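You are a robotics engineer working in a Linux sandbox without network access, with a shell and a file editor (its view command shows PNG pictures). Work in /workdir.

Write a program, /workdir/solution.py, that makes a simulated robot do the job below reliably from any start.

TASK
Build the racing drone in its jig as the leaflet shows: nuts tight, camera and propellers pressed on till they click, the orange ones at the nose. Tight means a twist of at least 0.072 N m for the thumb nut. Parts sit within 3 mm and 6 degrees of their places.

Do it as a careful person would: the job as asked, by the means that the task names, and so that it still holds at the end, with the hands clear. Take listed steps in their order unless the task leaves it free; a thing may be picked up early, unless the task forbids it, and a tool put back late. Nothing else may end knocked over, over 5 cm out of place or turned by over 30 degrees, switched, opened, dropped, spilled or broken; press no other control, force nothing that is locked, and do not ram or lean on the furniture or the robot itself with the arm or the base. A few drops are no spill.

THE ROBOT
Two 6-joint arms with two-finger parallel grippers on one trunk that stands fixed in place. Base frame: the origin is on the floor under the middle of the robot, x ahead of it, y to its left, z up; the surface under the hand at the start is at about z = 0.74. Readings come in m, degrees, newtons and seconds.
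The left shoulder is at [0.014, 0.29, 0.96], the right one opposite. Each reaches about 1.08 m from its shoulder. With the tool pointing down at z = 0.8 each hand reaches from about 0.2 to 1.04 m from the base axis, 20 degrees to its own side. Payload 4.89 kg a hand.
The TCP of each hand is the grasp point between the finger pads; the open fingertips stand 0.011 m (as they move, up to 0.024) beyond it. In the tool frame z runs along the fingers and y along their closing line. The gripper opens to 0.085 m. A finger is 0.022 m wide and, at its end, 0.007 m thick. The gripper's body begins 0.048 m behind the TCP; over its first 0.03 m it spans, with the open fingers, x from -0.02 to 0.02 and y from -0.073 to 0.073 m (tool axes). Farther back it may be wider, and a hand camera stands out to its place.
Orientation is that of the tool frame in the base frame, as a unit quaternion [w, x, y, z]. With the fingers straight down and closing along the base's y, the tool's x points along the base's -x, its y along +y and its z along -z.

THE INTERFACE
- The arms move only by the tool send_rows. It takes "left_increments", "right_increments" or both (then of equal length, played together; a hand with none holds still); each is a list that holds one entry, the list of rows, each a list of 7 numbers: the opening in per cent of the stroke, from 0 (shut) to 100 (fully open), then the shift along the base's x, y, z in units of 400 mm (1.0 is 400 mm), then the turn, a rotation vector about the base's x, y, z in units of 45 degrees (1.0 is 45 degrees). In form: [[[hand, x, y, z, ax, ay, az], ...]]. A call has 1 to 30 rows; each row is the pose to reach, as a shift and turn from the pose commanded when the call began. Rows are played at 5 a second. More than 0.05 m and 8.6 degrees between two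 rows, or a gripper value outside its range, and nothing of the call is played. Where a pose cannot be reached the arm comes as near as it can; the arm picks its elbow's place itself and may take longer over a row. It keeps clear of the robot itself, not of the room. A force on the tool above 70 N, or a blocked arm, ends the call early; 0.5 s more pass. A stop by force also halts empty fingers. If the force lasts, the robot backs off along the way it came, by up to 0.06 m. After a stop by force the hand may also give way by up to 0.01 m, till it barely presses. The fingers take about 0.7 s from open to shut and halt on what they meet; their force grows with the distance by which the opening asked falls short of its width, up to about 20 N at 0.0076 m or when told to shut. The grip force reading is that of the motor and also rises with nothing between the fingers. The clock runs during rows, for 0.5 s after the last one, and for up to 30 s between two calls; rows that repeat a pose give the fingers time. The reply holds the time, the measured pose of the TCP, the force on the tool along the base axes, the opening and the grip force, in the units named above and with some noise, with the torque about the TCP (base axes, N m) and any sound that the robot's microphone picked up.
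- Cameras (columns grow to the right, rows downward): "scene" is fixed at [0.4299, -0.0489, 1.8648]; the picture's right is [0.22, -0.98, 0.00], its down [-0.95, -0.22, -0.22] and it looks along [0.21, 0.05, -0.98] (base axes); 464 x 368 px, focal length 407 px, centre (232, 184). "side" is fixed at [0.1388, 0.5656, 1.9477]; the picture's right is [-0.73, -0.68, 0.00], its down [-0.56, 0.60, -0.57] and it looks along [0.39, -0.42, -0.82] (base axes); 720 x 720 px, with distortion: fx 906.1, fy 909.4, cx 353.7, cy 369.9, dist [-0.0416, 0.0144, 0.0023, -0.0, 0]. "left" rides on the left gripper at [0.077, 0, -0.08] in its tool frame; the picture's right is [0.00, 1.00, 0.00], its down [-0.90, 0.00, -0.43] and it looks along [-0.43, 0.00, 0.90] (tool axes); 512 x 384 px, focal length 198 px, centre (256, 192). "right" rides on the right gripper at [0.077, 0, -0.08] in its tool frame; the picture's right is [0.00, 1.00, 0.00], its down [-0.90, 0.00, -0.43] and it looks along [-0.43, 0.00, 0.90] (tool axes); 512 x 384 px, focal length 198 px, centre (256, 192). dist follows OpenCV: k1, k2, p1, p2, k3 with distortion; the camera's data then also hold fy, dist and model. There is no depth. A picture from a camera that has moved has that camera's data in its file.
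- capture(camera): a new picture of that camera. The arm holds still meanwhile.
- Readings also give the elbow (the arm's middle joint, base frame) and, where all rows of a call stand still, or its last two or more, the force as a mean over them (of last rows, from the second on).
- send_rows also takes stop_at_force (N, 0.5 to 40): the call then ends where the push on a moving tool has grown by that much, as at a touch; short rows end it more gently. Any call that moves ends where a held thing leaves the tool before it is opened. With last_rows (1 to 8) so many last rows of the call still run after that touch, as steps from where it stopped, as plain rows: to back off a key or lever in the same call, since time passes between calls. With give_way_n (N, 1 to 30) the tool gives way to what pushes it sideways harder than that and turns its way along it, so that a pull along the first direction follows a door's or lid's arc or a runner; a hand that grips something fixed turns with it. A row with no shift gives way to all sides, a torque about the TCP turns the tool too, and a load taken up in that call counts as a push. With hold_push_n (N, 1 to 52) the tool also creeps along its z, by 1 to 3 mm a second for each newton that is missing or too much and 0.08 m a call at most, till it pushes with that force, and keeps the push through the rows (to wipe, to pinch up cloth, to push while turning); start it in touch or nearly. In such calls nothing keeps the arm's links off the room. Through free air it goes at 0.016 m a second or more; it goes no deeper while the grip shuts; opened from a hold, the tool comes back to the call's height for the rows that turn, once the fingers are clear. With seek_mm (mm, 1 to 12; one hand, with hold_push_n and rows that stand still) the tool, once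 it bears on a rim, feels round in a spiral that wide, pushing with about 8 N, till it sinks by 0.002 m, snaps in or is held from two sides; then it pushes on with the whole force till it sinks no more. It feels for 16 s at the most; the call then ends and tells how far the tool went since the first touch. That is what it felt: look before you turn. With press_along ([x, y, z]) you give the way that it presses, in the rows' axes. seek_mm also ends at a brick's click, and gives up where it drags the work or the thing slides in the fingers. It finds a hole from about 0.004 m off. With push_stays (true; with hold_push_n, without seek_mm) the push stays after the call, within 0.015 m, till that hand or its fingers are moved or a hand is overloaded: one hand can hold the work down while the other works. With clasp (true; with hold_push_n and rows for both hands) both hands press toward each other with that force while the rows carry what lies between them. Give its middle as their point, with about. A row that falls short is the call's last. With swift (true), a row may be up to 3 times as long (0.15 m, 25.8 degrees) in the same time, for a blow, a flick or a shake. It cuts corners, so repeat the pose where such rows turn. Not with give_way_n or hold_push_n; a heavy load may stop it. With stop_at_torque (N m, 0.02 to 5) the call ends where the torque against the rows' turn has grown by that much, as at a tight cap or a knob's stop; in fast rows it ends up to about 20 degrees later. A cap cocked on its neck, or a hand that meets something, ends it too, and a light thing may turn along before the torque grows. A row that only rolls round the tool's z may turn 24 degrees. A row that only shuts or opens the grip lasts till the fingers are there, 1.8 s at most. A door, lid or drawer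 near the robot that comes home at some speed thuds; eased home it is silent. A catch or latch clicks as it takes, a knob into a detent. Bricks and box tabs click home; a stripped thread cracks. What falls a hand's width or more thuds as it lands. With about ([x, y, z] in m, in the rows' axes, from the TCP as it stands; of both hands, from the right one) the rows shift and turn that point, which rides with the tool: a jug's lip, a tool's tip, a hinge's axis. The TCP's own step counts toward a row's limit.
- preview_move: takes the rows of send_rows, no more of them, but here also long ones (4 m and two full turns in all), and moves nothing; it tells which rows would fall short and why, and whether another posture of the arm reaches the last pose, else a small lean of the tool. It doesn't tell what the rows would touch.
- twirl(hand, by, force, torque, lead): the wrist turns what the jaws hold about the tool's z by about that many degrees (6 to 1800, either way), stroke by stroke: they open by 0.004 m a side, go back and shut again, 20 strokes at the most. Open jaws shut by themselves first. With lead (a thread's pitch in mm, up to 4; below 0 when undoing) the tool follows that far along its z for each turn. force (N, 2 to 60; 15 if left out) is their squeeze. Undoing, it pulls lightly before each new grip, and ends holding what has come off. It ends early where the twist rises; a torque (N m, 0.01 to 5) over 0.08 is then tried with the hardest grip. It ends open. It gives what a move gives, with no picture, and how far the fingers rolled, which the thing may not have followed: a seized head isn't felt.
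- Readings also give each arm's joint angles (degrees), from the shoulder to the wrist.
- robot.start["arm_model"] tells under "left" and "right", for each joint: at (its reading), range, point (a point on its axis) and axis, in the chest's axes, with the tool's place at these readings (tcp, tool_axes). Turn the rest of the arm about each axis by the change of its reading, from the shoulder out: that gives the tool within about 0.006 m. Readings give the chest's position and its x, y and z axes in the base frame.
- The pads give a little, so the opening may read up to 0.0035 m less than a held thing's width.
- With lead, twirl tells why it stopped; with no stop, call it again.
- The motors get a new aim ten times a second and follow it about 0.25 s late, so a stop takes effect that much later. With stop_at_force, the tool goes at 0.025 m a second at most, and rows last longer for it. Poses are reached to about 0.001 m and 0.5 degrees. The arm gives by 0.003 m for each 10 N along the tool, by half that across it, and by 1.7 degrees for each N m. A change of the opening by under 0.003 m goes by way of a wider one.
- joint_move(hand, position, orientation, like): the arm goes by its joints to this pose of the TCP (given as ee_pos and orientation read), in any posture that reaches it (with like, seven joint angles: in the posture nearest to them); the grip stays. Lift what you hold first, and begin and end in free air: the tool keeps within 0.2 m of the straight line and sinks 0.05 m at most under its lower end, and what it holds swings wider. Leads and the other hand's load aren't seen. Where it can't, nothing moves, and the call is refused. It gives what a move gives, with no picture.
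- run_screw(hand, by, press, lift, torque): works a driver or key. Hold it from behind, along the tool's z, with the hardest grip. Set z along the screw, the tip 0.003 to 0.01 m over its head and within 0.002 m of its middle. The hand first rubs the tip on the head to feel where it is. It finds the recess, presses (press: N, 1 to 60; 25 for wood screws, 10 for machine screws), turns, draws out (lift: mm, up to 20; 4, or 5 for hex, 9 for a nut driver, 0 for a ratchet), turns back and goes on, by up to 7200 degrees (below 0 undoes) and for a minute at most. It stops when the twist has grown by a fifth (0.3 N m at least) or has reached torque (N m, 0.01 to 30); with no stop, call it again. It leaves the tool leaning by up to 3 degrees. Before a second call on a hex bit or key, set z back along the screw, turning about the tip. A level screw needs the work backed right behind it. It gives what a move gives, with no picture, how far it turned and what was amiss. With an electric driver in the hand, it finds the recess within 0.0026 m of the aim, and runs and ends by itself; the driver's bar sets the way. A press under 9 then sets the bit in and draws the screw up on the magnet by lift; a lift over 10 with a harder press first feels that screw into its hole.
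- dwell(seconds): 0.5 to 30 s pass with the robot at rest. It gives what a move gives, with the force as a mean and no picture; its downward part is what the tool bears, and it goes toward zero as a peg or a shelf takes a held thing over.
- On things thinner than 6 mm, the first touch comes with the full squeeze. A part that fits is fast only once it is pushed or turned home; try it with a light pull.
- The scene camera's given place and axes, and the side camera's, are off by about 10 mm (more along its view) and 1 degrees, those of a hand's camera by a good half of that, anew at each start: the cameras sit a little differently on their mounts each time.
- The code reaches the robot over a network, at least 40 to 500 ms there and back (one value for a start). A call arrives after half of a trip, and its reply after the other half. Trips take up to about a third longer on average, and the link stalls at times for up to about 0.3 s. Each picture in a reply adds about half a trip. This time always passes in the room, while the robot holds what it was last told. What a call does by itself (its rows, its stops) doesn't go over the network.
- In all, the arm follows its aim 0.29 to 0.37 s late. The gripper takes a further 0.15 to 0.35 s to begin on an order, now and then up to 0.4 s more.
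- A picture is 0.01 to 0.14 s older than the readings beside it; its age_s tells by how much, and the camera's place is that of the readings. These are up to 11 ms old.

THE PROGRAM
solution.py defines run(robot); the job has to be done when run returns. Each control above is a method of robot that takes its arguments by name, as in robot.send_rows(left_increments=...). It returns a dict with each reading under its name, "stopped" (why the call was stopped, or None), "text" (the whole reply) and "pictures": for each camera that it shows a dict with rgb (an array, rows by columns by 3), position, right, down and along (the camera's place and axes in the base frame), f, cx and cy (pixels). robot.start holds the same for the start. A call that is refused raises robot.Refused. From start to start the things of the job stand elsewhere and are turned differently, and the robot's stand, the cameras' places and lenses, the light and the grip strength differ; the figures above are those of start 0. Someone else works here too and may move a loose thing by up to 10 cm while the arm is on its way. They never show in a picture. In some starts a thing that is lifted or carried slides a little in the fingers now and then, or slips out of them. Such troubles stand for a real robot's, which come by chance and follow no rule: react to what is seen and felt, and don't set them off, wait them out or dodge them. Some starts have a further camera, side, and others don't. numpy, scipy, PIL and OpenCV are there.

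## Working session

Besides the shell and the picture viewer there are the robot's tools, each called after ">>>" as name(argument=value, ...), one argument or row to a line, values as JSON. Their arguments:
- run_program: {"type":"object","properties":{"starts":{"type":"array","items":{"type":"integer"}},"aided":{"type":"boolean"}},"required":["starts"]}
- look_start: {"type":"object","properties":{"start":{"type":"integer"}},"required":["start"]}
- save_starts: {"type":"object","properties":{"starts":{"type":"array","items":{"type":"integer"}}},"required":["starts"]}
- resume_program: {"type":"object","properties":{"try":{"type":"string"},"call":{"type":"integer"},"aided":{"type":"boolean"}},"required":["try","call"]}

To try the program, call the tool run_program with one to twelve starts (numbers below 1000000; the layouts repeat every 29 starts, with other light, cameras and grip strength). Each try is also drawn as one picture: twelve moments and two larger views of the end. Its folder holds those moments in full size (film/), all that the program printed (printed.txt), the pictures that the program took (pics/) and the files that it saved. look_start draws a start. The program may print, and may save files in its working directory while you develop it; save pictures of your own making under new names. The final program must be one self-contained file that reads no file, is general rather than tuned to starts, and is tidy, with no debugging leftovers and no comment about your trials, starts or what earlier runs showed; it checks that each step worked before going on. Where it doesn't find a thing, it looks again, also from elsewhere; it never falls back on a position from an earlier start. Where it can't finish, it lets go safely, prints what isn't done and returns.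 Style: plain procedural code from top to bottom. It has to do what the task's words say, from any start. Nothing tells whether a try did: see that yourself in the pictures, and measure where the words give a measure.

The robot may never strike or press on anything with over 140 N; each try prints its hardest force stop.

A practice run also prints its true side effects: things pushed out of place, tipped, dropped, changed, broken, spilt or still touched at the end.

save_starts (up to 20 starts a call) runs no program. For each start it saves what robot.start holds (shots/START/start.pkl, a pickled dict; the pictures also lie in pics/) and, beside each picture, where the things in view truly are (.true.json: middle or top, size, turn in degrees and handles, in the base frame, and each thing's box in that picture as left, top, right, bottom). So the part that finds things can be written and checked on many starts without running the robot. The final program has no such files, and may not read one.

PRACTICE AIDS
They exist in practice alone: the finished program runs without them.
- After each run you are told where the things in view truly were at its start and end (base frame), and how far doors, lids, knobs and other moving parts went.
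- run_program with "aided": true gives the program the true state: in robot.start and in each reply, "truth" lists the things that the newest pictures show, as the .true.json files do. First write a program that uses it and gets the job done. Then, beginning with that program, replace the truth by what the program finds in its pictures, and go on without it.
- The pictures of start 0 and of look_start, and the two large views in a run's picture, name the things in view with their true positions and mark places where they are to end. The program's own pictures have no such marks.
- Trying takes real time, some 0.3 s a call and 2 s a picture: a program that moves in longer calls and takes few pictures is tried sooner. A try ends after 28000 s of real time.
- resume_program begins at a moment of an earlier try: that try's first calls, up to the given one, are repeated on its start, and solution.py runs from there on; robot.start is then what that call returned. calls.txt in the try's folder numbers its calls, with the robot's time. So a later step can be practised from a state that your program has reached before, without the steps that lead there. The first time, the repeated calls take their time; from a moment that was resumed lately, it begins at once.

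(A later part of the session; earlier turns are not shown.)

```bash
cd /workdir && cat src/g_work.py
```

```text
# ---------------------------------------------------------------- picking a part up

def examine(pictures, part):
    """Measures a part from close by. Tells whether it lies as it was thought to."""
    if not any(part is other for other in W["loose"]):
        return False
    shape, before, middle = SHAPES[part["kind"]], part["frame"], middle_of(part)
    if len(pictures) == 1:
        ways = [likeness(pictures[0], shape, turned(before, middle, (0, 0, yaw)), 10) for yaw in ALL_ROUND]
    else:
        sight = middle - lens_at(pictures[0])[:3, 3]
        ways = [likeness(pictures[1], shape, pose(sight * rise / sight[2]) @ before) for rise in (0, -9, -6, -3, 3, 6, 9)]
    part["frame"] = best_of((score + 0.1 * (number == 0), frame) for number, (score, frame) in enumerate(ways))[1]
    measure(pictures, part)
    print("  examine", part["kind"], np.round([ways[0][0], max(way[0] for way in ways)], 2), xyz(part["frame"]), round(part["score"], 2), "moved", middle_of(part) - middle, "raw", round(part["raw"], 1))  # dev
    if part["score"] < 0.3:
        W["loose"] = without(W["loose"], part)
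        take_stock(pictures[-1:])
    return part["score"] >= 0.3 and length(middle_of(part) - middle) < 15 and apart(before, part["frame"])[1] < 20


def beside(hand, tool, width, far):
    """A free pose to the near or the far side of another, for a second view of what lies under it."""
    sides = [tool @ pose((0, shift, 0)) for shift in (80, -80)]
    sides.sort(key=lambda side: apart(side, W["aim"][hand])[0], reverse=far)
    return next((side for side in sides if reachable(hand, side)
                 and not struck_by(apply(raised(side, -4), hand_points(width)), 11, None)), tool)


def reach_down(hand, grip, tolerance):
    """Lowers the open fingers round a part. Tells whether they got there."""
    glide(hand, raised(grip, 16), rest=0)
    touched = glide(hand, grip, step=4, stop_at_force=4)["stopped"]
    return not (touched and W["tool"][hand][2, 3] > grip[2, 3] + 1.5) and settle(hand, grip, tolerance)


def pick_up(move, attempt):
    """Looks at a part from two places, grips it and lifts it. Tells whether the hand holds it."""
    part, hand, width, hold = move["part"], move["hand"], move["width"], move["hold"]
    above = overhead(part["frame"] @ hold, hand_points(width))
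    travel(hand, beside(hand, above, width, attempt % 3 == 2), width + OPENING)
    tag("A " + part["kind"])  # dev
    pictures = [look(hand)]
    take_stock(pictures)
    if not examine(pictures, part):
        return False
    travel(hand, raised(part["frame"] @ hold, 26))
    tag("B " + part["kind"])  # dev
    pictures.append(look(hand))
    if not examine(pictures, part):
        return False
    draw_relief()
    grip = part["frame"] @ hold
    if cost_of_pose(hand, grip, width, part)[0] > 100:
        print("  no room")  # dev
        return False
    if reach_down(hand, grip, 0.9):
        squeeze(hand, 0)
        say(hand, "shut")  # dev
        if (0.55 * width if move["rough"] else width - 3) < W["gap"][hand] < width + 3:
            slip = (inverse(grip) @ W["tool"][hand])[:3, 3]
            load = {**part, "hold": hold @ pose(slip * (1, 0, 1)), "width": W["gap"][hand]}
            W["load"][hand], W["loose"] = load, without(W["loose"], part)
            load["seen"] = seen_in_hand(hand, inverse(load["hold"]))[0]
            glide(hand, raised(W["aim"][hand], 10), step=5, rest=0)
            return True
        squeeze(hand, width + OPENING)
    say(hand, "grip failed")  # dev
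    part.setdefault("failures", []).append(hold)
    return False


def seen_in_hand(hand, before):
    """The load's pose in the tool's frame as a new picture shows it, and how many pixels that is from another pose."""
    tag("load " + W["load"][hand]["kind"])  # dev
    picture, shape = look(hand), SHAPES[W["load"][hand]["kind"]]
    tool = tool_at(picture)
    frame, _, met = fit([picture], shape, tool @ before, (2, 0.5, 2, 1, 4, 4), tool @ PINCH, spans=(7, 5, 3, 2, 2))
    points = edges_of(picture, shape, frame, lens_at(picture), 2)[0]
    shifts = length(pixels_of(picture, apply(frame, points)) - pixels_of(picture, apply(tool @ before, points)))
    change = inverse(PINCH) @ inverse(tool) @ frame @ inverse(before) @ PINCH  # dev
    print("  load", "seen" in W["load"][hand], change[:3, 3], turn_of(change), round(met, 2), "px", np.round(shifts.sum() / max(len(shifts), 1), 2))  # dev
    return inverse(tool) @ frame, shifts.mean() if met > 0.2 and len(shifts) else np.inf


def has_slid(hand):
    """Whether the load no longer sits in the fingers as it was gripped."""
    return seen_in_hand(hand, W["load"][hand]["seen"])[1] > 1.8


def still_holds(hand):
    """Whether a hand has its load. One that has lost it is opened."""
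    if abs(W["gap"][hand] - W["load"][hand]["width"]) > 3:
        say(hand, "LOST")  # dev
        W["load"][hand] = None
        squeeze(hand, 30)
    return W["load"][hand] is not None


# ---------------------------------------------------------------- putting a part down or on

def withdraw(hand, width):
    """Opens the fingers from a width and lifts them clear."""
    squeeze(hand, width + OPENING)
    glide(hand, raised(W["aim"][hand], 10), raised(W["aim"][hand], 40), step=15)


def let_go(hand, frame):
    """Lets go of the load. Gives the part as it should now stand."""
    load, W["load"][hand] = W["load"][hand], None
    withdraw(hand, load["width"])
    return {"kind": load["kind"], "frame": frame, "score": SURE}


def put_down(hand, goal):
    """Stands the load on the table."""
    tool = goal @ W["load"][hand]["hold"]
    travel(hand, raised(tool, 18))
    if still_holds(hand):
        has_slid(hand)  # dev
        lower(hand, [(tool[2, 3] + 6, 3), (tool[2, 3] - 6, 1.5)], 2.5)
        say(hand, f"put down {W['tool'][hand][2, 3] - tool[2, 3]:.1f}")  # dev
        W["loose"].append(let_go(hand, goal))


def set_aside(hand):
    """Stands the load on the handiest free spot, or else where it was taken from."""
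    load = W["load"][hand]
    draw_relief()
    goals = sum(free_spots({"kind": load["kind"], "frame": W["tool"][hand] @ inverse(load["hold"])}), [])
    costs = [cost_of_pose(hand, goal @ load["hold"], round(load["width"]), None)[0]
             + cost_of_going(hand, goal @ load["hold"]) for goal in goals]
    put_down(hand, goals[np.argmin(costs)] if np.isfinite(costs).any() else load["frame"])


SEATING = {  # heights over the seat: where a part meets its stud or socket, where that guides it, and where it rests
    "arm": (48, 20, 0), "speed controller": (24, 19, 0), "flight controller": (15, 10, 0), "camera": (7.5, 4, 0),
    "standoff": (42, 33, 0), "top plate": (12, 7, 0), "nut": (8.5, 6.5, 3.3),
    "orange propeller": (9, 4, 0), "teal propeller": (9, 4, 0),
}
STROKE = 320  # how far the wrist turns a nut at one go


def slip_on(hand, goal):
    """Lowers the load over its studs or into its socket, feeling for them where it bears on a rim.
    Tells whether it has gone onto them."""
    (entry, guided, rest), level = SEATING[W["load"][hand]["kind"]], goal[2, 3]
    settle(hand, raised(goal, entry + 4), 0.4 if entry < 10 else 0.7)
    say(hand, "settled")  # dev
    touched = lower(hand, [(level + entry - 3, 1), (level + rest + 3, 3), (level + rest - 4, 1)])
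    height = W["tool"][hand][2, 3] - level
    say(hand, f"touch {height - rest:.1f} side {W['tool'][hand][:2, 3] - goal[:2, 3]}")  # dev
    for _ in range(3):
        if height < rest + 1.6 or abs(W["gap"][hand] - W["load"][hand]["width"]) > 3:
            break
        play(hand, [W["aim"][hand]] * 3, hold_push_n=6, seek_mm=3, press_along=[0, 0, -1])
        before, height = height, W["tool"][hand][2, 3] - level
        say(hand, f"seek {height - rest:.1f} side {W['tool'][hand][:2, 3] - goal[:2, 3]}")  # dev
        if height > before - 1.5:
            break
    return touched and rest - 2.5 < height < guided


def clicks(kind):
    return kind == "camera" or kind.endswith("propeller")


def press_home(hand):
    """Presses the load down, harder each time, until it clicks. Tells whether it did."""
    for force in (10, 18, 26):
        if "snap" not in W["heard"] and "click" not in W["heard"]:
            lower(hand, [(W["tool"][hand][2, 3] - 5 - force / 3, 1)], force)
            say(hand, f"press {force}")  # dev
    return "snap" in W["heard"] or "click" in W["heard"]


def run_down(hand, strokes):
    """Turns a nut down its stud with a light grip, for some strokes or until it resists. The tool sinks faster than
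    the nut, lest the thread lift the frame. Tells whether the nut is between the fingers."""
    for _ in range(strokes):
        start = W["aim"][hand]
        back = 160 - posture(hand, start)["pan"] * SIDE[hand] - unwound_yaw(hand, start)
        rows = [[gap / 0.85, 0, 0, yaw / STROKE / 400, 0, 0, yaw / 45]
                for gap, first, last in ((20, 0, back), (10.5, back, back - STROKE))
                for yaw in np.linspace(first, last, int(abs(last - first) / 23.9) + 2).tolist()]
        W["aim"][hand] = raised(turned(start, start[:3, 3], (0, 0, back - STROKE)), back / STROKE - 1)
        W["grip"][hand] = rows[-1][0]
        reply = note(W["robot"].send_rows(**{hand + "_increments": [rows]}, stop_at_torque=0.05))
        say(hand, f"stroke {W['tool'][hand][:3, 3]}")  # dev
        if reply["stopped"] or reply[hand + "_torque"][2] > 0.08 or W["gap"][hand] < 12:
            break
    return W["gap"][hand] > 12


def start_nut(hand, goal):
    """Screws a nut on, to within a turn of tight. Tells whether the fingers turned it."""
    squeeze(hand, 20)
    glide(hand, hand_pose(raised(goal, 1.3)[:3, 3], yaw_and_lean(W["aim"][hand])[0]), rest=1)
    return run_down(hand, 6)


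def shows(picture, part):
    """Whether a picture shows a part where it should be."""
    shape = SHAPES[part["kind"]]
    frame, _, met = fit([picture], shape, part["frame"], (2, 2, 0, 0, 0, 3))
    print("  seated", xyz(inverse(part["frame"]) @ frame), round(met, 2), round(likeness(picture, shape, frame)[0], 2))  # dev
    return max(likeness(picture, shape, frame)[0], met - 0.4) > 0.25 and apart(frame, part["frame"])[0] < 5


def sits(hand, part):
    """Whether a part is seen in its seat, from where the hand is or else from farther up."""
    tag("seated " + part["kind"])  # dev
    if shows(look(hand), part):
        return True
    tag("seated again")  # dev
    picture = view(middle_of(part), 190)
    return picture is not None and shows(picture, part)


def put_on(hand, seat, wary):
    """Puts the load in its seat. Tells whether the part is there. If not, it is a loose part again."""
    kind, goal = W["load"][hand]["kind"], seat @ W["load"][hand]["hold"]
    hover = raised(goal, SEATING[kind][0] + 9)
    travel(hand, hover)
    if not still_holds(hand):
        return False
    W["heard"] = ""
    if (wary and has_slid(hand)) or not slip_on(hand, goal):
        say(hand, "NOT ON")  # dev
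        if still_holds(hand):
            tag("not on"); look(hand)  # dev
            glide(hand, raised(W["aim"][hand], hover[2, 3] - W["aim"][hand][2, 3]), step=3, rest=0)
            set_aside(hand)
        return False
    fast = start_nut(hand, goal) if kind == "nut" else not clicks(kind) or press_home(hand)
    part = let_go(hand, seat)
    if not sits(hand, part):
        print("  NOT SEATED")  # dev
        return False
    if kind == "nut" and not fast:
        W["loose"].append({**part, "frame": raised(seat, SEATING[kind][2])})
        return False
    if not fast:
        W["faults"].append(f"the {kind} did not click")
    W["built"].append(part)
    return True


# ---------------------------------------------------------------- straight arms and tight nuts

MOTORS = [flat(0, 0, 0, yaw) @ flat(125, 0, 49.8) for yaw in (45, -45, 135, -135)]
TIGHT = 0.12  # N m


def motor_in(picture, seat):
    """The pose of the motor that a picture shows at or near a seat, or None."""
    if picture is None:
        return None
    frame, _, met = fit([picture], WINDINGS, seat, (3, 3, 0, 0, 0, 0), spans=(8, 6, 4, 3, 2, 2))
    return frame if met > 0.5 else None


def look_at_drone():
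    """The poses of the frame, which has some play in the jig, and of the motors, whose arms have some on the frame."""
    tag("drone")  # dev
    picture = view(apply(W["jig"], (0, 0, 50)), 212, yaw_of(W["jig"]) + np.arange(0, 360, 90), (12,))
    frame, _, met = fit([picture], NUTS, W["jig"], (3, 3, 0, 0, 0, 3)) if picture else (None, None, 0)
    motors = [motor_in(picture, W["jig"] @ seat) for seat in MOTORS]  # dev
    if picture: print("  drone", xyz(inverse(W["jig"]) @ frame)[[0, 1, 3]], round(met, 2), "rel", *(np.round([np.nan if m is None else (inverse(f @ seat) @ m)[1, 3] for m, seat in zip(motors, MOTORS)], 1) for f in (frame, W["jig"])))  # dev
    return frame if met > 0.4 else W["jig"], [motor_in(picture, W["jig"] @ seat) for seat in MOTORS]


def straddle(grips, width):
    """Brings the handiest hand's open fingers round a part of the drone. Gives that hand, or None."""
    draw_relief()
    options = [(hand, grip) for hand, grip in product(HANDS, grips) if reachable(hand, grip)
               and not struck_by(apply(raised(grip, 16), hand_points(width)), 6, None)]
    for hand, grip in sorted(options, key=lambda option: cost_of_going(*option))[:2]:
        travel(hand, raised(grip, 20), width + OPENING)
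        if reach_down(hand, grip, 0.5):
            return hand
        say(hand, "straddle failed")  # dev
        withdraw(hand, width)
    print("NO STRADDLE")  # dev
    return None


def straighten(base=None):
    """Centres between the fingers each motor that is off its place on a base, or else on the frame.
    Gives what a last look at the drone shows."""
    frame, motors = look_at_drone()
    for number, place in enumerate(MOTORS):
        seat = (frame if base is None else base) @ place
        if motors[number] is None or abs((inverse(seat) @ motors[number])[1, 3]) > 1.3:
            hand = straddle([seat @ hold_at(0, 28, -13, yaw, 0) for yaw in (0, 180)], 37)
            if hand:
                squeeze(hand, 27.5)
                say(hand, f"centred {number}")  # dev
                withdraw(hand, 37)
                frame, motors = look_at_drone()
    return frame, motors


def tighten(seat):
    """Twists a nut tight. Tells whether the twist rose as far as it should."""
    hand, tight = straddle([raised(seat, 1.3) @ hold_at(0, 15, 2.5, yaw, 0) for yaw in ALL_ROUND], 15), False
    if hand and run_down(hand, 8):
        for _ in range(3):
            reply = note(W["robot"].twirl(hand=hand, by=720, force=15, torque=TIGHT, lead=0.5))
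            W["aim"][hand] = W["tool"][hand]
            say(hand, "twirl")  # dev
            if reply["stopped"]:
                tight = "torque" in reply["stopped"]
                break
    if hand:
        withdraw(hand, 15)
    return tight


def clamp_frame():
    """Tightens the nuts crosswise. The first two fix the arms, so these are set straight before each of them."""
    for number, (x, y) in enumerate(CORNERS[::2] + CORNERS[1::2]):
        frame = (straighten() if number < 2 else look_at_drone())[0]
        if not any(tighten(frame @ flat(34 * x, 34 * y, 63.7)) for _ in range(2)):
            W["faults"].append("a nut is not tight")
    frame, motors = straighten(W["jig"])
    W["faults"] += ["an arm sits askew" for motor, place in zip(motors, MOTORS)
                    if motor is not None and apart(frame @ place, motor)[0] > 3]


# ---------------------------------------------------------------- the job

def steps():
    """The leaflet's steps: the kind of part, and the poses that it may have in its seat."""
    jig = W["jig"]
    return ([("arm", [jig @ flat(0, 0, 24.7, yaw)]) for yaw in (-45, 45, -135, 135)]
            + [("speed controller", [jig @ flat(0, 0, 30.3)]), ("flight controller", [jig @ flat(0, 0, 39.5)]),
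               ("camera", [jig @ flat(-50.8, 0, 24.8)])]
            + [("standoff", [jig @ flat(34 * x, 34 * y, 30.2, yaw) for yaw in ALL_ROUND]) for x, y in CORNERS]
            + [("top plate", [jig @ flat(0, 0, 60.5, yaw) for yaw in (0, 180)])]
            + [("nut", [jig @ flat(34 * x, 34 * y, 63.7, yaw) for yaw in ALL_ROUND]) for x, y in CORNERS]
            + [("teal propeller" if motor[0, 3] > 0 else "orange propeller",
                [jig @ motor @ flat(0, 0, 0, yaw) for yaw in (0, 180)]) for motor in MOTORS])


def on_motor(seats):
    """A propeller's seats, shifted to where a close look shows its motor."""
    tag("motor")  # dev
    motor = motor_in(view(seats[0][:3, 3], 150), seats[0])
    print("  motor", None if motor is None else (motor - seats[0])[:2, 3])  # dev
    return seats if motor is None else [pose((motor - seats[0])[:3, 3]) @ seat for seat in seats]


def hunt(kind, near):
    """Looks over the bench for a kind of part, first round a place."""
    places = CELLS[::45, ::55][W["bare"][::45, ::55]]
    for place in [near[:2], *places[length(places - near[:2]).argsort()]]:
        tag("hunt " + kind)  # dev
        picture = view(np.append(place, W["table"]), 280)
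        if picture:
            take_stock([picture])
        print("  hunt", kind, place, picture is not None)  # dev
        if of_kind(W["loose"], kind):
            return True
    return False


def next_move(kind, seats):
    """The move that seats a part of a kind, or else one that makes way for it; and whether it is the former."""
    draw_relief()
    parts = of_kind(W["loose"], kind)
    move = best_move(parts, seats, (0,) if kind == "nut" else FINE_PITCHES)
    final = move is not None
    for part in sorted(parts, key=lambda part: len(part.get("failures", []))):
        move = move or move_aside(part, seats)
    for depth in range(3 * (move is not None)):
        part = move["part"]
        others = move["in the way"] + crowding(part, part["frame"], 2, 10) + crowding(part, move["goal"], 5, 0)
        if not depth:
            others += [other for other in without(W["loose"], part) if floor_under(middle_of(other)) > W["table"]]
        clearing = next(filter(None, map(move_aside, others)), None)
        if clearing:
            move, final = clearing, False
    return move, final


def install(kind, seats):
    """Brings a part of a kind to its seat. Tells whether it is there."""
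    near, misses = W["jig"][:3, 3], 0
    for attempt in range(14):
        if not of_kind(W["loose"], kind) and not hunt(kind, near):
            return False
        move, final = next_move(kind, on_motor(seats) if kind.endswith("propeller") else seats)
        if move is None:
            print("NO MOVE", [xyz(part["frame"]) for part in of_kind(W["loose"], kind)])  # dev
            return False
        hand, near = move["hand"], middle_of(move["part"])
        print("MOVE", move["part"]["kind"], hand, "final" if final else "aside", round(move["cost"]), xyz(move["part"]["frame"]), "tool", np.r_[yaw_and_lean(move["part"]["frame"] @ move["hold"])], "->", xyz(move["goal"]), np.r_[yaw_and_lean(move["goal"] @ move["hold"])])  # dev
        if not pick_up(move, attempt):
            continue
        if not final:
            put_down(hand, move["goal"])
        elif put_on(hand, move["goal"], misses % 3 < 2):
            return True
        near, misses = W["tool"][hand][:3, 3], misses + final
    return False


def prepare():
    """Finds the jig, sights in both cameras and takes stock of the bench."""
    if resumed():  # dev
        return True  # dev
    if not find_jig():
        return False
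    round_jig, over_bench = [], []
    for hand in HANDS:
        tag("cal")  # dev
        round_jig += sight_in(hand)
        tag("survey")  # dev
        over_bench += survey(hand)
        park(hand)
    take_stock(over_bench)
    map_bench(over_bench + round_jig)
    print("jig", xyz(W["jig"]), "stock", [(part["kind"], round(float(part["score"]), 2)) for part in W["loose"]])  # dev
    return len(W["sighted"]) == 2


def build():
    """Goes through the leaflet's steps, as far as it can."""
    for kind, seats in steps()[len(W["built"]):]:
        checkpoint()  # dev
        if not install(kind, seats):
            if skip(kind, seats):  # dev
                continue  # dev
            break
        if kind == "nut" and len(of_kind(W["built"], kind)) == len(CORNERS):
            clamp_frame()
    W["faults"] += [f"{kind} not put on" for kind, _ in steps()[len(W["built"]):]]


def run(robot):
    begin(robot)
    try:
        if prepare():
            build()
        else:
            W["faults"].append("nothing is built, as the jig could not be found and measured")
    except robot.Refused as refusal:
        W["faults"].append(f"all after the first {len(W['built'])} parts, as a move was refused: {refusal}")
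    for hand in HANDS:
        W["aim"][hand] = W["tool"][hand]
        if W["load"][hand]:
            set_aside(hand)
    for hand in HANDS:
        park(hand)
    print("Not done: " + "; ".join(W["faults"]) if W["faults"] else "The drone is built.")
```

```bash
cd /workdir && cat src/z_log.py src/x10.py src/x_common.py dev/sol.py dev/mock.py dev/t35.py; ls runs
```

```text
# ---- development only
import pickle as _pk, time as _tm, traceback as _tb, sys as _sys, os as _os
np.set_printoptions(suppress=True, linewidth=170, precision=2)
class _Log:
    n = 0
    def clear(s): s.n = 0
    def append(s, e):
        name, kw, r = e; s.n += name not in ("tag", "start")
        if isinstance(r, dict) and r.get("pictures"):
            r = dict(r, pictures={k: dict(p, rgb=cv2.imencode(".png", p["rgb"])[1].tobytes()) for k, p in r["pictures"].items()})
        with open("log.pk2", "wb" if name == "start" else "ab") as f: _pk.dump((name, kw, r), f)
LOG = _Log()
RESUME = None
class _Spy:
    def __init__(s, robot):
        s._r = robot; s.start = robot.start; s.Refused = robot.Refused; LOG.append(("start", {}, robot.start))
    def __getattr__(s, name):
        def call(**kw):
            try:
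                t0 = _tm.time(); r = getattr(s._r, name)(**kw); r["real"] = _tm.time() - t0
            except s.Refused as e:
                LOG.append((name, kw, {"refused": str(e)})); raise
            LOG.append((name, kw, r)); return r
        return call
def tag(t): LOG.append(("tag", {}, t))
def xyz(f): return np.r_[f[:3, 3], yaw_of(f)]
def _n(): return LOG.n + W.get("n0", 0)
def extra(r): return [l for l in r["text"].split("\n") if not l.startswith(("left_", "right_", "chest", "clock", "stops so")) and "joints allow" not in l]
def say(hand, t=""):
    r = W["reply"]; e = W["tool"][hand][:3, 3] - W["aim"][hand][:3, 3]
    print(f"  #{_n()} t={r['clock']} r={r.get('real', 0):.0f} {t}: err", e, "F", W["force"][hand], "T", r[hand + "_torque"], "gap", round(W["gap"][hand], 1), *[x.replace("the force on the tool changed by as much as was asked; the commanded pose now lies on the row's line, as far along as the tool got", "FORCE") for x in extra(r)])
def checkpoint():
    print("CHECKPOINT", _n(), "built", len(W["built"]), "cpu", round(_tm.process_time()))
    keep = {k: v for k, v in W.items() if k not in ("robot", "reply", "heights", "owners", "costs", "drawn")}
    if "bench" in keep: keep["bench"] = keep["bench"][::4, ::4].copy()
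    _pk.dump(keep, open(f"ck{_n()}.pkl", "wb"))
def resumed():
    if not RESUME: return False
    W.update(_pk.load(open(RESUME, "rb"))); W["bench"] = np.kron(W["bench"], np.ones((4, 4))).astype(np.float32)
    W["n0"] = int(RESUME.split("ck")[-1][:-4]); note(W["robot"].start)
    return True
_run = run
def run(robot):
    t = _tm.time(); out = _sys.stdout; _sys.stdout = open("out.txt", "w", buffering=1)
    try:
        _run(_Spy(robot))
    except Exception:
        _tb.print_exc(file=_sys.stdout); _tb.print_exc(limit=-2, file=out)
    finally:
        _sys.stdout.close(); _sys.stdout = out
        import resource; print("MB", resource.getrusage(0).ru_maxrss // 1024, "real", round(_tm.time() - t), "cpu", round(_tm.process_time()), "".join(open("out.txt").readlines()[-1:])[:300])
def skip(kind, seats): return False


import random as _rnd
DROP = [None]
_play = play
def play(hand, path, gap=None, **options):
    if DROP[0] is None or len(path) < 9 or not W["load"][hand] or options:
        return _play(hand, path, gap, **options)
    k, DROP[0] = min(DROP[0], len(path) - 3), None
    part, start = path[:k + 3], W["aim"][hand]
    wide = (W["load"][hand]["width"] + 5) / 0.85
    rows = [[W["grip"][hand] if n < k - 1 else wide, *((goal[:3, 3] - start[:3, 3]) / 400).tolist(), *(turn_of(goal @ inverse(start)) / 45).tolist()] for n, goal in enumerate(part)]
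    reply = note(W["robot"].send_rows(**{hand + "_increments": [rows]}))
    W["aim"][hand] = W["tool"][hand]; W["grip"][hand] = wide
    W["fell"] = part[k][:3, 3]
    return reply


def build():
    _rnd.seed(int(W["jig"][0, 3] * 1000))
    S = {kind: seats for kind, seats in steps()}
    done = []
    for kind in ["arm"] * 4 + ["speed controller", "flight controller", "camera", "top plate"] + ["nut"] * 4 + ["orange propeller", "teal propeller"] * 2 + ["standoff"]:
        draw_relief()
        parts = [p for p in of_kind(W["loose"], kind) if is_upright(p) and all(length(middle_of(p)[:2] - d[:2]) > 45 for k, d in done if k == kind)]
        move = best_move(parts, S[kind], (0,) if kind == "nut" else FINE_PITCHES)
        if not move or move["in the way"] or not pick_up(move, 0):
            continue
        hand = move["hand"]
        DROP[0] = _rnd.choice((4, 5, 6))
        travel(hand, raised(move["goal"] @ move["hold"], SEATING[kind][0] + 9))
        if DROP[0] is not None:
            DROP[0] = None; set_aside(hand); continue
        W["load"][hand] = None
        done.append((kind, W["fell"]))
        tag("fell " + kind)
        picture = view(np.append(W["fell"][:2], W["table"]), 200)
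        print("FELL", kind, W["fell"])
        if picture: take_stock([picture])
JIG=flat(766.85,-30.05,740,-0.07)
def settle(hand, goal, tolerance=0.35):
    bias=np.zeros(3)
    for attempt in range(4):
        aim=pose(-bias)@goal
        play(hand,[raised(aim@flat(0,0,0,1.3),3),aim,aim,aim])
        error=W["tool"][hand][:3,3]-goal[:3,3]
        if length(error[:2])<tolerance: break
        bias+=0.7*error
    say(hand,f"settle{attempt}")
def pick(h,place,yaw,width,opening,clear=1.2,lean=(0,0),top=860):
    T=hand_pose((place[0],place[1],740+clear),yaw,lean)@pose((0,0,-reach_of_tips(width)))
    glide(h,raised(W["aim"][h],max(0,top-W["aim"][h][2,3])),raised(T,top-T[2,3]),raised(T,25),gap=opening)
    glide(h,T,step=4,stop_at_force=5); settle(h,T); tag("pregrip"); look(h)
    play(h,[W["aim"][h]]*6,gap=0); say(h,"gripped"); G=W["tool"][h]
    glide(h,raised(W["aim"][h],top-T[2,3])); say(h,"lifted"); tag("lifted"); look(h)
    return G
def put(h,T,hover,opening,top=860,press=0):
    glide(h,raised(T,top-T[2,3]),raised(T,hover)); settle(h,raised(T,hover)); tag("hover"); look(h)
    for k in range(3):
        glide(h,raised(W["aim"][h],T[2,3]-3-W["aim"][h][2,3]),step=2,rest=0,stop_at_force=3); say(h,"down"); print("above seat",W["tool"][h][2,3]-T[2,3],"side",W["tool"][h][:2,3]-T[:2,3])
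        if W["tool"][h][2,3]-T[2,3]<1.5: break
    for k in range(press):
        play(h,[raised(W["aim"][h],-1.5)]*3); say(h,"press"); print("above seat",W["tool"][h][2,3]-T[2,3])
        if W["force"][h][2]>32: break
    if press: play(h,[W["tool"][h]]*3)
    tag("down"); look(h)
    play(h,[W["aim"][h]]*4,gap=opening); say(h,"open")
    glide(h,raised(W["aim"][h],top-T[2,3])); say(h,"up"); tag("done"); look(h)
"""dev: loads the sources as one module and replays logs"""
import sys,glob,pickle,os,types,time
sys.path.insert(0,'/workdir/dev')
_src=''.join(open(f).read() for f in sorted(glob.glob('/workdir/src/[a-w]_*.py')))
open('/workdir/tmp/whole.py','w').write(_src)
exec(compile(_src,'/workdir/tmp/whole.py','exec'))
from mont import mont
def tag(t): pass
np.set_printoptions(suppress=True,linewidth=190,precision=2)
def load(run): return pickle.load(open(glob.glob(f'/workdir/runs/{run}*/log.pkl')[0],'rb'))
def replay(run,fresh=True,starts=True,hook=None):
    L=load(run); P=[]; t=None; n=0
    for name,kw,rep in L:
        if name=='start':
            if fresh: begin(types.SimpleNamespace(start=rep))
            else: note(rep)
            if hook: hook()
            if starts and fresh:
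                for h in HANDS:
                    if h in rep['pictures']: p=picture_of(h,rep['pictures'][h]); p.update(tag='start',n=0,truth=rep.get('truth'),gap=W['gap'][h]); P.append(p)
            continue
        if name=='tag': t=rep; continue
        n+=1
        if name=='capture':
            if kw['camera'] in HANDS:
                p=picture_of(kw['camera'],rep['pictures'][kw['camera']]); p.update(tag=t,n=n,truth=rep.get('truth'),gap=W['gap'][kw['camera']]); P.append(p); t=None
        elif 'left_ee_pos' in rep: note(rep)
    return P
def old005():
    import logs
    begin(types.SimpleNamespace(start=pickle.load(open('/workdir/shots/0/start.pkl','rb'))))
    st=W['reply']; P=[]; mount0()
    for h in HANDS: picture_of(h,st['pictures'][h])
    for s in logs.snaps('005_start0'):
        note(s['at']); p=picture_of(s['hand'],s); p['tag']=s['tag']; p['gap']=W['gap'][s['hand']]; P.append(p)
    return P
def mount0():
    W['sighted']=set(HANDS)
    W['mount']['left']=pose((0.021,-3.513,9.685),(-0.594,-0.637,0.068)); W['mount']['right']=pose((0.096,5.373,2.088),(-0.172,-0.145,-0.023))
PAL=np.array([(255,0,255),(112,134,154),(60,0,0),(255,255,255),(150,150,150),(0,0,0),(255,0,0),(255,130,0),(255,230,0),(0,160,0),(0,220,220),(0,60,255),(140,40,200)],np.uint8)
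def bgr(p): return np.ascontiguousarray(p['rgb'].clip(0,255).astype(np.uint8)[:,:,::-1])
def labels(p): return np.ascontiguousarray(PAL[p['colours']][:,:,::-1])
def overlay(p,items,size=400,pad=12,whole=False,img=None):
    """items: (shape,frame)"""
    im=bgr(p) if img is None else img
    if whole: lo,hi=np.array([0,0]),np.array([512,384])
    else:
        c=np.vstack([pixels_of(p,apply(f,s['corners'])) for s,f in items]); m=(c.min(0)+c.max(0))/2; r=min(np.ptp(c,axis=0).max()/2+pad,256)
        lo,hi=np.rint(m-r).astype(int),np.rint(m+r).astype(int)
    sc=size/(hi-lo)[0]
    M=np.array([[sc,0,(0.5-lo[0])*sc-0.5],[0,sc,(0.5-lo[1])*sc-0.5]])
    im=cv2.warpAffine(im,M,(size,int(round((hi-lo)[1]*sc))),flags=cv2.INTER_CUBIC)
    for s,f in items:
        pts,found,ac,_=edges_of(p,s,f,lens_at(p),2)
        for q in found: cv2.circle(im,tuple(np.rint(M@np.r_[q,1]).astype(int).tolist()),1,(0,0,255),-1)
        for q in pixels_of(p,apply(f,pts)): cv2.circle(im,tuple(np.rint(M@np.r_[q,1]).astype(int).tolist()),1,(0,255,0),-1)
    return im
def xyz(f): return np.r_[f[:3,3],yaw_of(f)]
S10=[0,1,3,4,9,10,14,19,23,27]
def load(run): return pickle.load(open(glob.glob(f'/workdir/runs/{run}/log.pkl')[0],'rb'))
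def startup(run):
    P=replay(run)
    i0=[i for i,p in enumerate(P) if p['tag']=='cal']; i1=[i for i,p in enumerate(P) if p['tag']=='survey']
    sc,W['jig']=best_of(spot_jig(p) for p in P[:i0[0]+1]); pics=[]
    for h,a,b in zip(HANDS,i0,i1):
        assert fit_mount(h,P[a:b]); pics=P[b:b+3]+pics+P[a:b]
    return pics
def benchpic(scale=0.5):
    im=np.zeros((*MAP_SIZE,3),np.uint8); im[np.kron(W['bare'],np.ones((CELL,CELL)))>0]=(120,90,60)
    b=W['bench']; im[b>0]=np.stack([np.minimum(b+60,255)]*3,-1)[b>0]
    for t in known_things():
        for so in SHAPES[t['kind']]['solids']:
            c=(apply(t['frame'],so['corners'])[:,:2]-MAP_CORNER)[:,::-1]
            cv2.fillConvexPoly(im,cv2.convexHull(np.rint(c).astype(np.int32)),PAL[so['colour']][::-1].tolist())
    for h in HANDS: y=int(W['wall'][h]*SIDE[h]-MAP_CORNER[1]); cv2.line(im,(y,0),(y,1199),(0,0,255),2)
    return cv2.resize(im[::-1,::-1],None,fx=scale,fy=scale,interpolation=cv2.INTER_AREA)
import json
NAMES={'motor arm':'arm','push-on propeller':'propeller','thumb nut':'nut'}
def truth(s): return json.load(open(glob.glob(f'/workdir/shots/{s%29}/pics/*scene*.true.json')[0]))['things']
def compare(s):
    o=[]
    for t in truth(s):
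        k=NAMES.get(t['name'],t['name']); c=1000*np.array(t['centre'])
        d=[middle_of(p)-c for p in W['loose'] if p['kind'].endswith(k)]
        d=min(d,key=length) if d else np.full(3,999.)
        if length(d)>(3 if k not in('arm','speed controller') else 7): o.append((k,c,d.round(1)))
    return o
def resume_at(run, ck):
    L=load(run); begin(types.SimpleNamespace(start=L[0][2]))
    W.update(pickle.load(open(f'/workdir/runs/{ck}.pkl','rb'))); W['bench']=np.kron(W['bench'],np.ones((4,4))).astype(np.float32)
    return replay(run,fresh=False)

def load(run):
    d=f'/workdir/runs/{run}' if not run.startswith('/') else run
    if os.path.exists(d+'/log.pkl'): return pickle.load(open(d+'/log.pkl','rb'))
    L=[]; f=open(d+'/log.pk2','rb')
    while True:
        try: e=pickle.load(f)
        except EOFError: return L
        if isinstance(e[2],dict):
            for p in e[2].get('pictures',{}).values(): p['rgb']=cv2.imdecode(np.frombuffer(p['rgb'],np.uint8),1)
        L.append(e)
"""dev: a crude kinematic stand-in for the robot, to run the logic offline"""
import sys,os,pickle,time,types
import numpy as np, cv2
src=open('/workdir/solution.py').read(); G={'__name__':'s'}; exec(compile(src,'/workdir/solution.py','exec'),G)
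globals().update({k:v for k,v in G.items() if not k.startswith('__')})
RGB={WHITE:(215,213,205),GREY:(130,130,135),DARK:(25,25,28),RED:(190,25,25),ORANGE:(235,120,30),GOLD:(190,150,35),GREEN:(20,90,45),TEAL:(20,170,170),BLUE:(20,80,190),PURPLE:(90,30,150)}
class Refused(Exception): pass
class Mock:
    Refused=Refused
    def __init__(s,layout,hook=None):
        K=pickle.load(open(f'/workdir/tmp/W{layout}.pkl','rb')); s.K=K; s.hook=hook
        s.parts=[dict(kind=p['kind'],frame=p['frame'].copy()) for p in K['loose']]; s.jig=K['jig']
        st=pickle.load(open(f'/workdir/shots/{layout}/start.pkl','rb'))
        s.tool={h:hand_pose(1000*np.array(st[h+'_ee_pos'])) for h in HANDS}; s.gap={h:85. for h in HANDS}; s.held={h:None for h in HANDS}; s.t=0; s.turns=0; s.n=0
        s.start=s.reply(); s.start.update({k:st[k] for k in ('arm_model','chest position')}); s.start['pictures']={h:s.shot(h) for h in HANDS}
    def reply(s,stopped=None,**kw):
        r=dict(stopped=stopped,text=stopped or '',clock=round(s.t,1),pictures={},**kw)
        for h in HANDS:
            x,y,z,w=Rotation.from_matrix(s.tool[h][:3,:3]).as_quat()
            r.update({h+'_ee_pos':list(s.tool[h][:3,3]/1000),h+'_orientation':[w,x,y,z],h+'_finger_gap':s.gap[h]/1000,h+'_wrist_force':[0,0,0],h+'_torque':[0,0,0],h+'_finger_force':0})
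        return r
    def shot(s,h):
        lens=s.tool[h]@LENS; S=2; im=np.empty((384*S,512*S,3),np.uint8); im[:]=TABLE_RGB; inv=inverse(lens); items=[]
        for sh,f in [(SHAPES['jig'],s.jig),(hand_shape(s.gap[h]),s.tool[h])]+[(SHAPES[p['kind']],p['frame']) for p in s.parts]:
            for so in sh['solids'][(3 if f is s.tool[h] else 0):]:
                c=apply(f,so['corners']); q=apply(inv,c)
                if q[:,2].min()>3 or f is s.tool[h]: items.append((c[:,2].max()-(30 if f is s.tool[h] else 0),q,so['colour']))
        for _,q,col in sorted(items,key=lambda i:i[0]):
            px=((q[:,:2]/np.maximum(q[:,2:],5)*198+(256,192))*S-0.5).clip(-4000,4000)
            cv2.fillConvexPoly(im,cv2.convexHull(np.rint(px*16).astype(np.int32)),RGB[col],cv2.LINE_8,4)
        im=cv2.GaussianBlur(cv2.resize(im,(512,384),interpolation=cv2.INTER_AREA),(0,0),0.6)
        return dict(rgb=im,position=lens[:3,3]/1000,right=lens[:3,0],down=lens[:3,1],along=lens[:3,2],f=198.,cx=256,cy=192)
    def capture(s,camera): s.t+=.3; return dict(stopped=None,text='',pictures={camera:s.shot(camera)})
    def floor(s,p):
        l=inverse(s.jig)@p['frame']; r=length(l[:2,3])
        z={'arm':(3,24.7),'speed controller':(3,30.3),'flight controller':(3,39.5),'camera':(60,24.8),'standoff':(52,30.2),'top plate':(3,60.5),'nut':(52,67),'orange propeller':(128,49.8),'teal propeller':(128,49.8)}[p['kind']]
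        if r<z[0] and p['frame'][2,2]>.9 and l[2,3]>z[1]-6: return p['frame'][2,3]-740-z[1]
        return apply(p['frame'],SHAPES[p['kind']]['corners'])[:,2].min()-740
    def grip(s,h,want):
        if s.held[h]:
            if want>s.gap[h]: s.held[h]=None; s.gap[h]=want
            return
        if want<s.gap[h]:
            for p in s.parts:
                q=apply(inverse(s.tool[h])@p['frame'],SKINS[p['kind']]); q=q[(abs(q[:,0])<11)&(q[:,2]<reach_of_tips(s.gap[h]-9))&(q[:,2]>-14)&(abs(q[:,1])<s.gap[h]/2+1)]
                if len(q) and np.ptp(q[:,1])>want:
                    p['frame']=pose(-s.tool[h][:3,1]*(q[:,1].max()+q[:,1].min())/2)@p['frame']
                    s.held[h]=(p,inverse(s.tool[h])@p['frame']); s.gap[h]=np.ptp(q[:,1]); return
        s.gap[h]=want
    def send_rows(s,left_increments=None,right_increments=None,**o):
        h='left' if left_increments else 'right'; rows=(left_increments or right_increments)[0]; st=s.tool[h]; s.t+=.8; s.n+=1
        assert 1<=len(rows)<=30,len(rows)
        for r in rows:
            assert 0<=r[0]<=100 and all(isinstance(v,(int,float)) for v in r),r
            g=pose(np.array(r[1:4])*400)@turned(st,st[:3,3],np.array(r[4:])*45); d,a=apart(g,s.tool[h])
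            assert d<=50 and (a<=8.6 or (a<=24 and d<.08)),(d,a)
            if not posture(h,g)['spare']>0: print('MOCK out of reach',g[:3,3])
            s.tool[h]=g; s.t+=.2
            if s.held[h]:
                p,rel=s.held[h]; old=p['frame']; p['frame']=g@rel
                if 'stop_at_torque' in o:
                    p['frame']=raised(old,-a/660); s.held[h]=(p,inverse(g)@p['frame'])
                    if p['frame'][2,3]<803.7: return s.reply('the torque grew')
                elif s.floor(p)<-.01 and 'stop_at_force' in o:
                    s.tool[h]=raised(g,-s.floor(p)); p['frame']=s.tool[h]@rel
                    return s.reply('force',**({'heard':'snap'} if clicks(p['kind']) else {}))
                if s.hook and s.hook(s,h,p): s.held[h]=None; s.gap[h]=0; return s.reply('the held thing left the tool')
            s.grip(h,r[0]*.85)
        return s.reply()
    def twirl(s,hand,**o): s.t+=13; s.held[hand]=None; s.gap[hand]=22; return s.reply('the twist at the wrist rose to the torque asked for')
if __name__=='__main__':
    os.makedirs('/workdir/tmp/m',exist_ok=True); os.chdir('/workdir/tmp/m')
    for l in sys.argv[1:]:
        m=Mock(int(l)); G['LOG'].clear(); G['run'](m); print(l,'sim time',round(m.t),m.n)
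import sys; sys.path.insert(0,'/workdir/dev')
from sol import *
out={}
for run in sys.argv[1:]:
    t=''
    for name,kw,rep in load(run):
        if name=='tag': t=rep
        if name=='capture':
            if t.startswith('fell'):
                im=np.ascontiguousarray(rep['pictures'][kw['camera']]['rgb'][20:260,126:386,::-1]); k=t[5:].split()[-1]
                im=cv2.resize(im,None,fx=1.0,fy=1.0); cv2.putText(im,run[9:]+' '+t[5:9],(3,12),0,0.4,(0,255,255),1); out.setdefault(k,[]).append(im)
            t=''
def sheet(ims,name,c=6):
    while len(ims)%c: ims.append(ims[0]*0)
    cv2.imwrite(f'/workdir/tmp/{name}.png',np.vstack([np.hstack(ims[i:i+c]) for i in range(0,len(ims),c)]))
print({k:len(v) for k,v in out.items()})
sheet(out['arm']+out['camera'],'a'); sheet(out['controller']+out['plate']+out['standoff'],'b'); sheet(out['propeller'],'c')
sheet([cv2.resize(i[40:170,60:200],(260,240),interpolation=cv2.INTER_CUBIC) for i in out['nut']],'p')
003_start0
004_start0
005_start0
006_start10
006_start23
006_start3
006_start9
007_start0
008_start0
009_start0
010_start0
010_start1
010_start10
010_start14
010_start19
010_start23
010_start27
010_start3
010_start4
010_start9
011_start0
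011_start4
012_start0
013_start11
013_start12
013_start13
013_start15
013_start16
013_start17
013_start2
013_start3
013_start5
013_start6
013_start7
013_start8
014_start18
014_start20
014_start21
014_start22
014_start24
014_start25
014_start26
014_start28
014_start43
014_start48
014_start52
014_start56
015_start18
016_start47
016_start51
016_start72
016_start81
017_start20
018_start20
019_start116
019_start117
019_start118
019_start120
019_start125
019_start126
019_start127
019_start130
019_start131
019_start133
019_start135
019_start139
020_start12
020_start3
020_start5
020_start6
020_start7
020_start8
```

```bash
cd /workdir && python3 dev/t35.py 020_start3 020_start5 020_start6 020_start7 020_start8 020_start12
```

```text
{'arm': 22, 'controller': 11, 'camera': 6, 'plate': 6, 'nut': 17, 'propeller': 17, 'standoff': 3}
```

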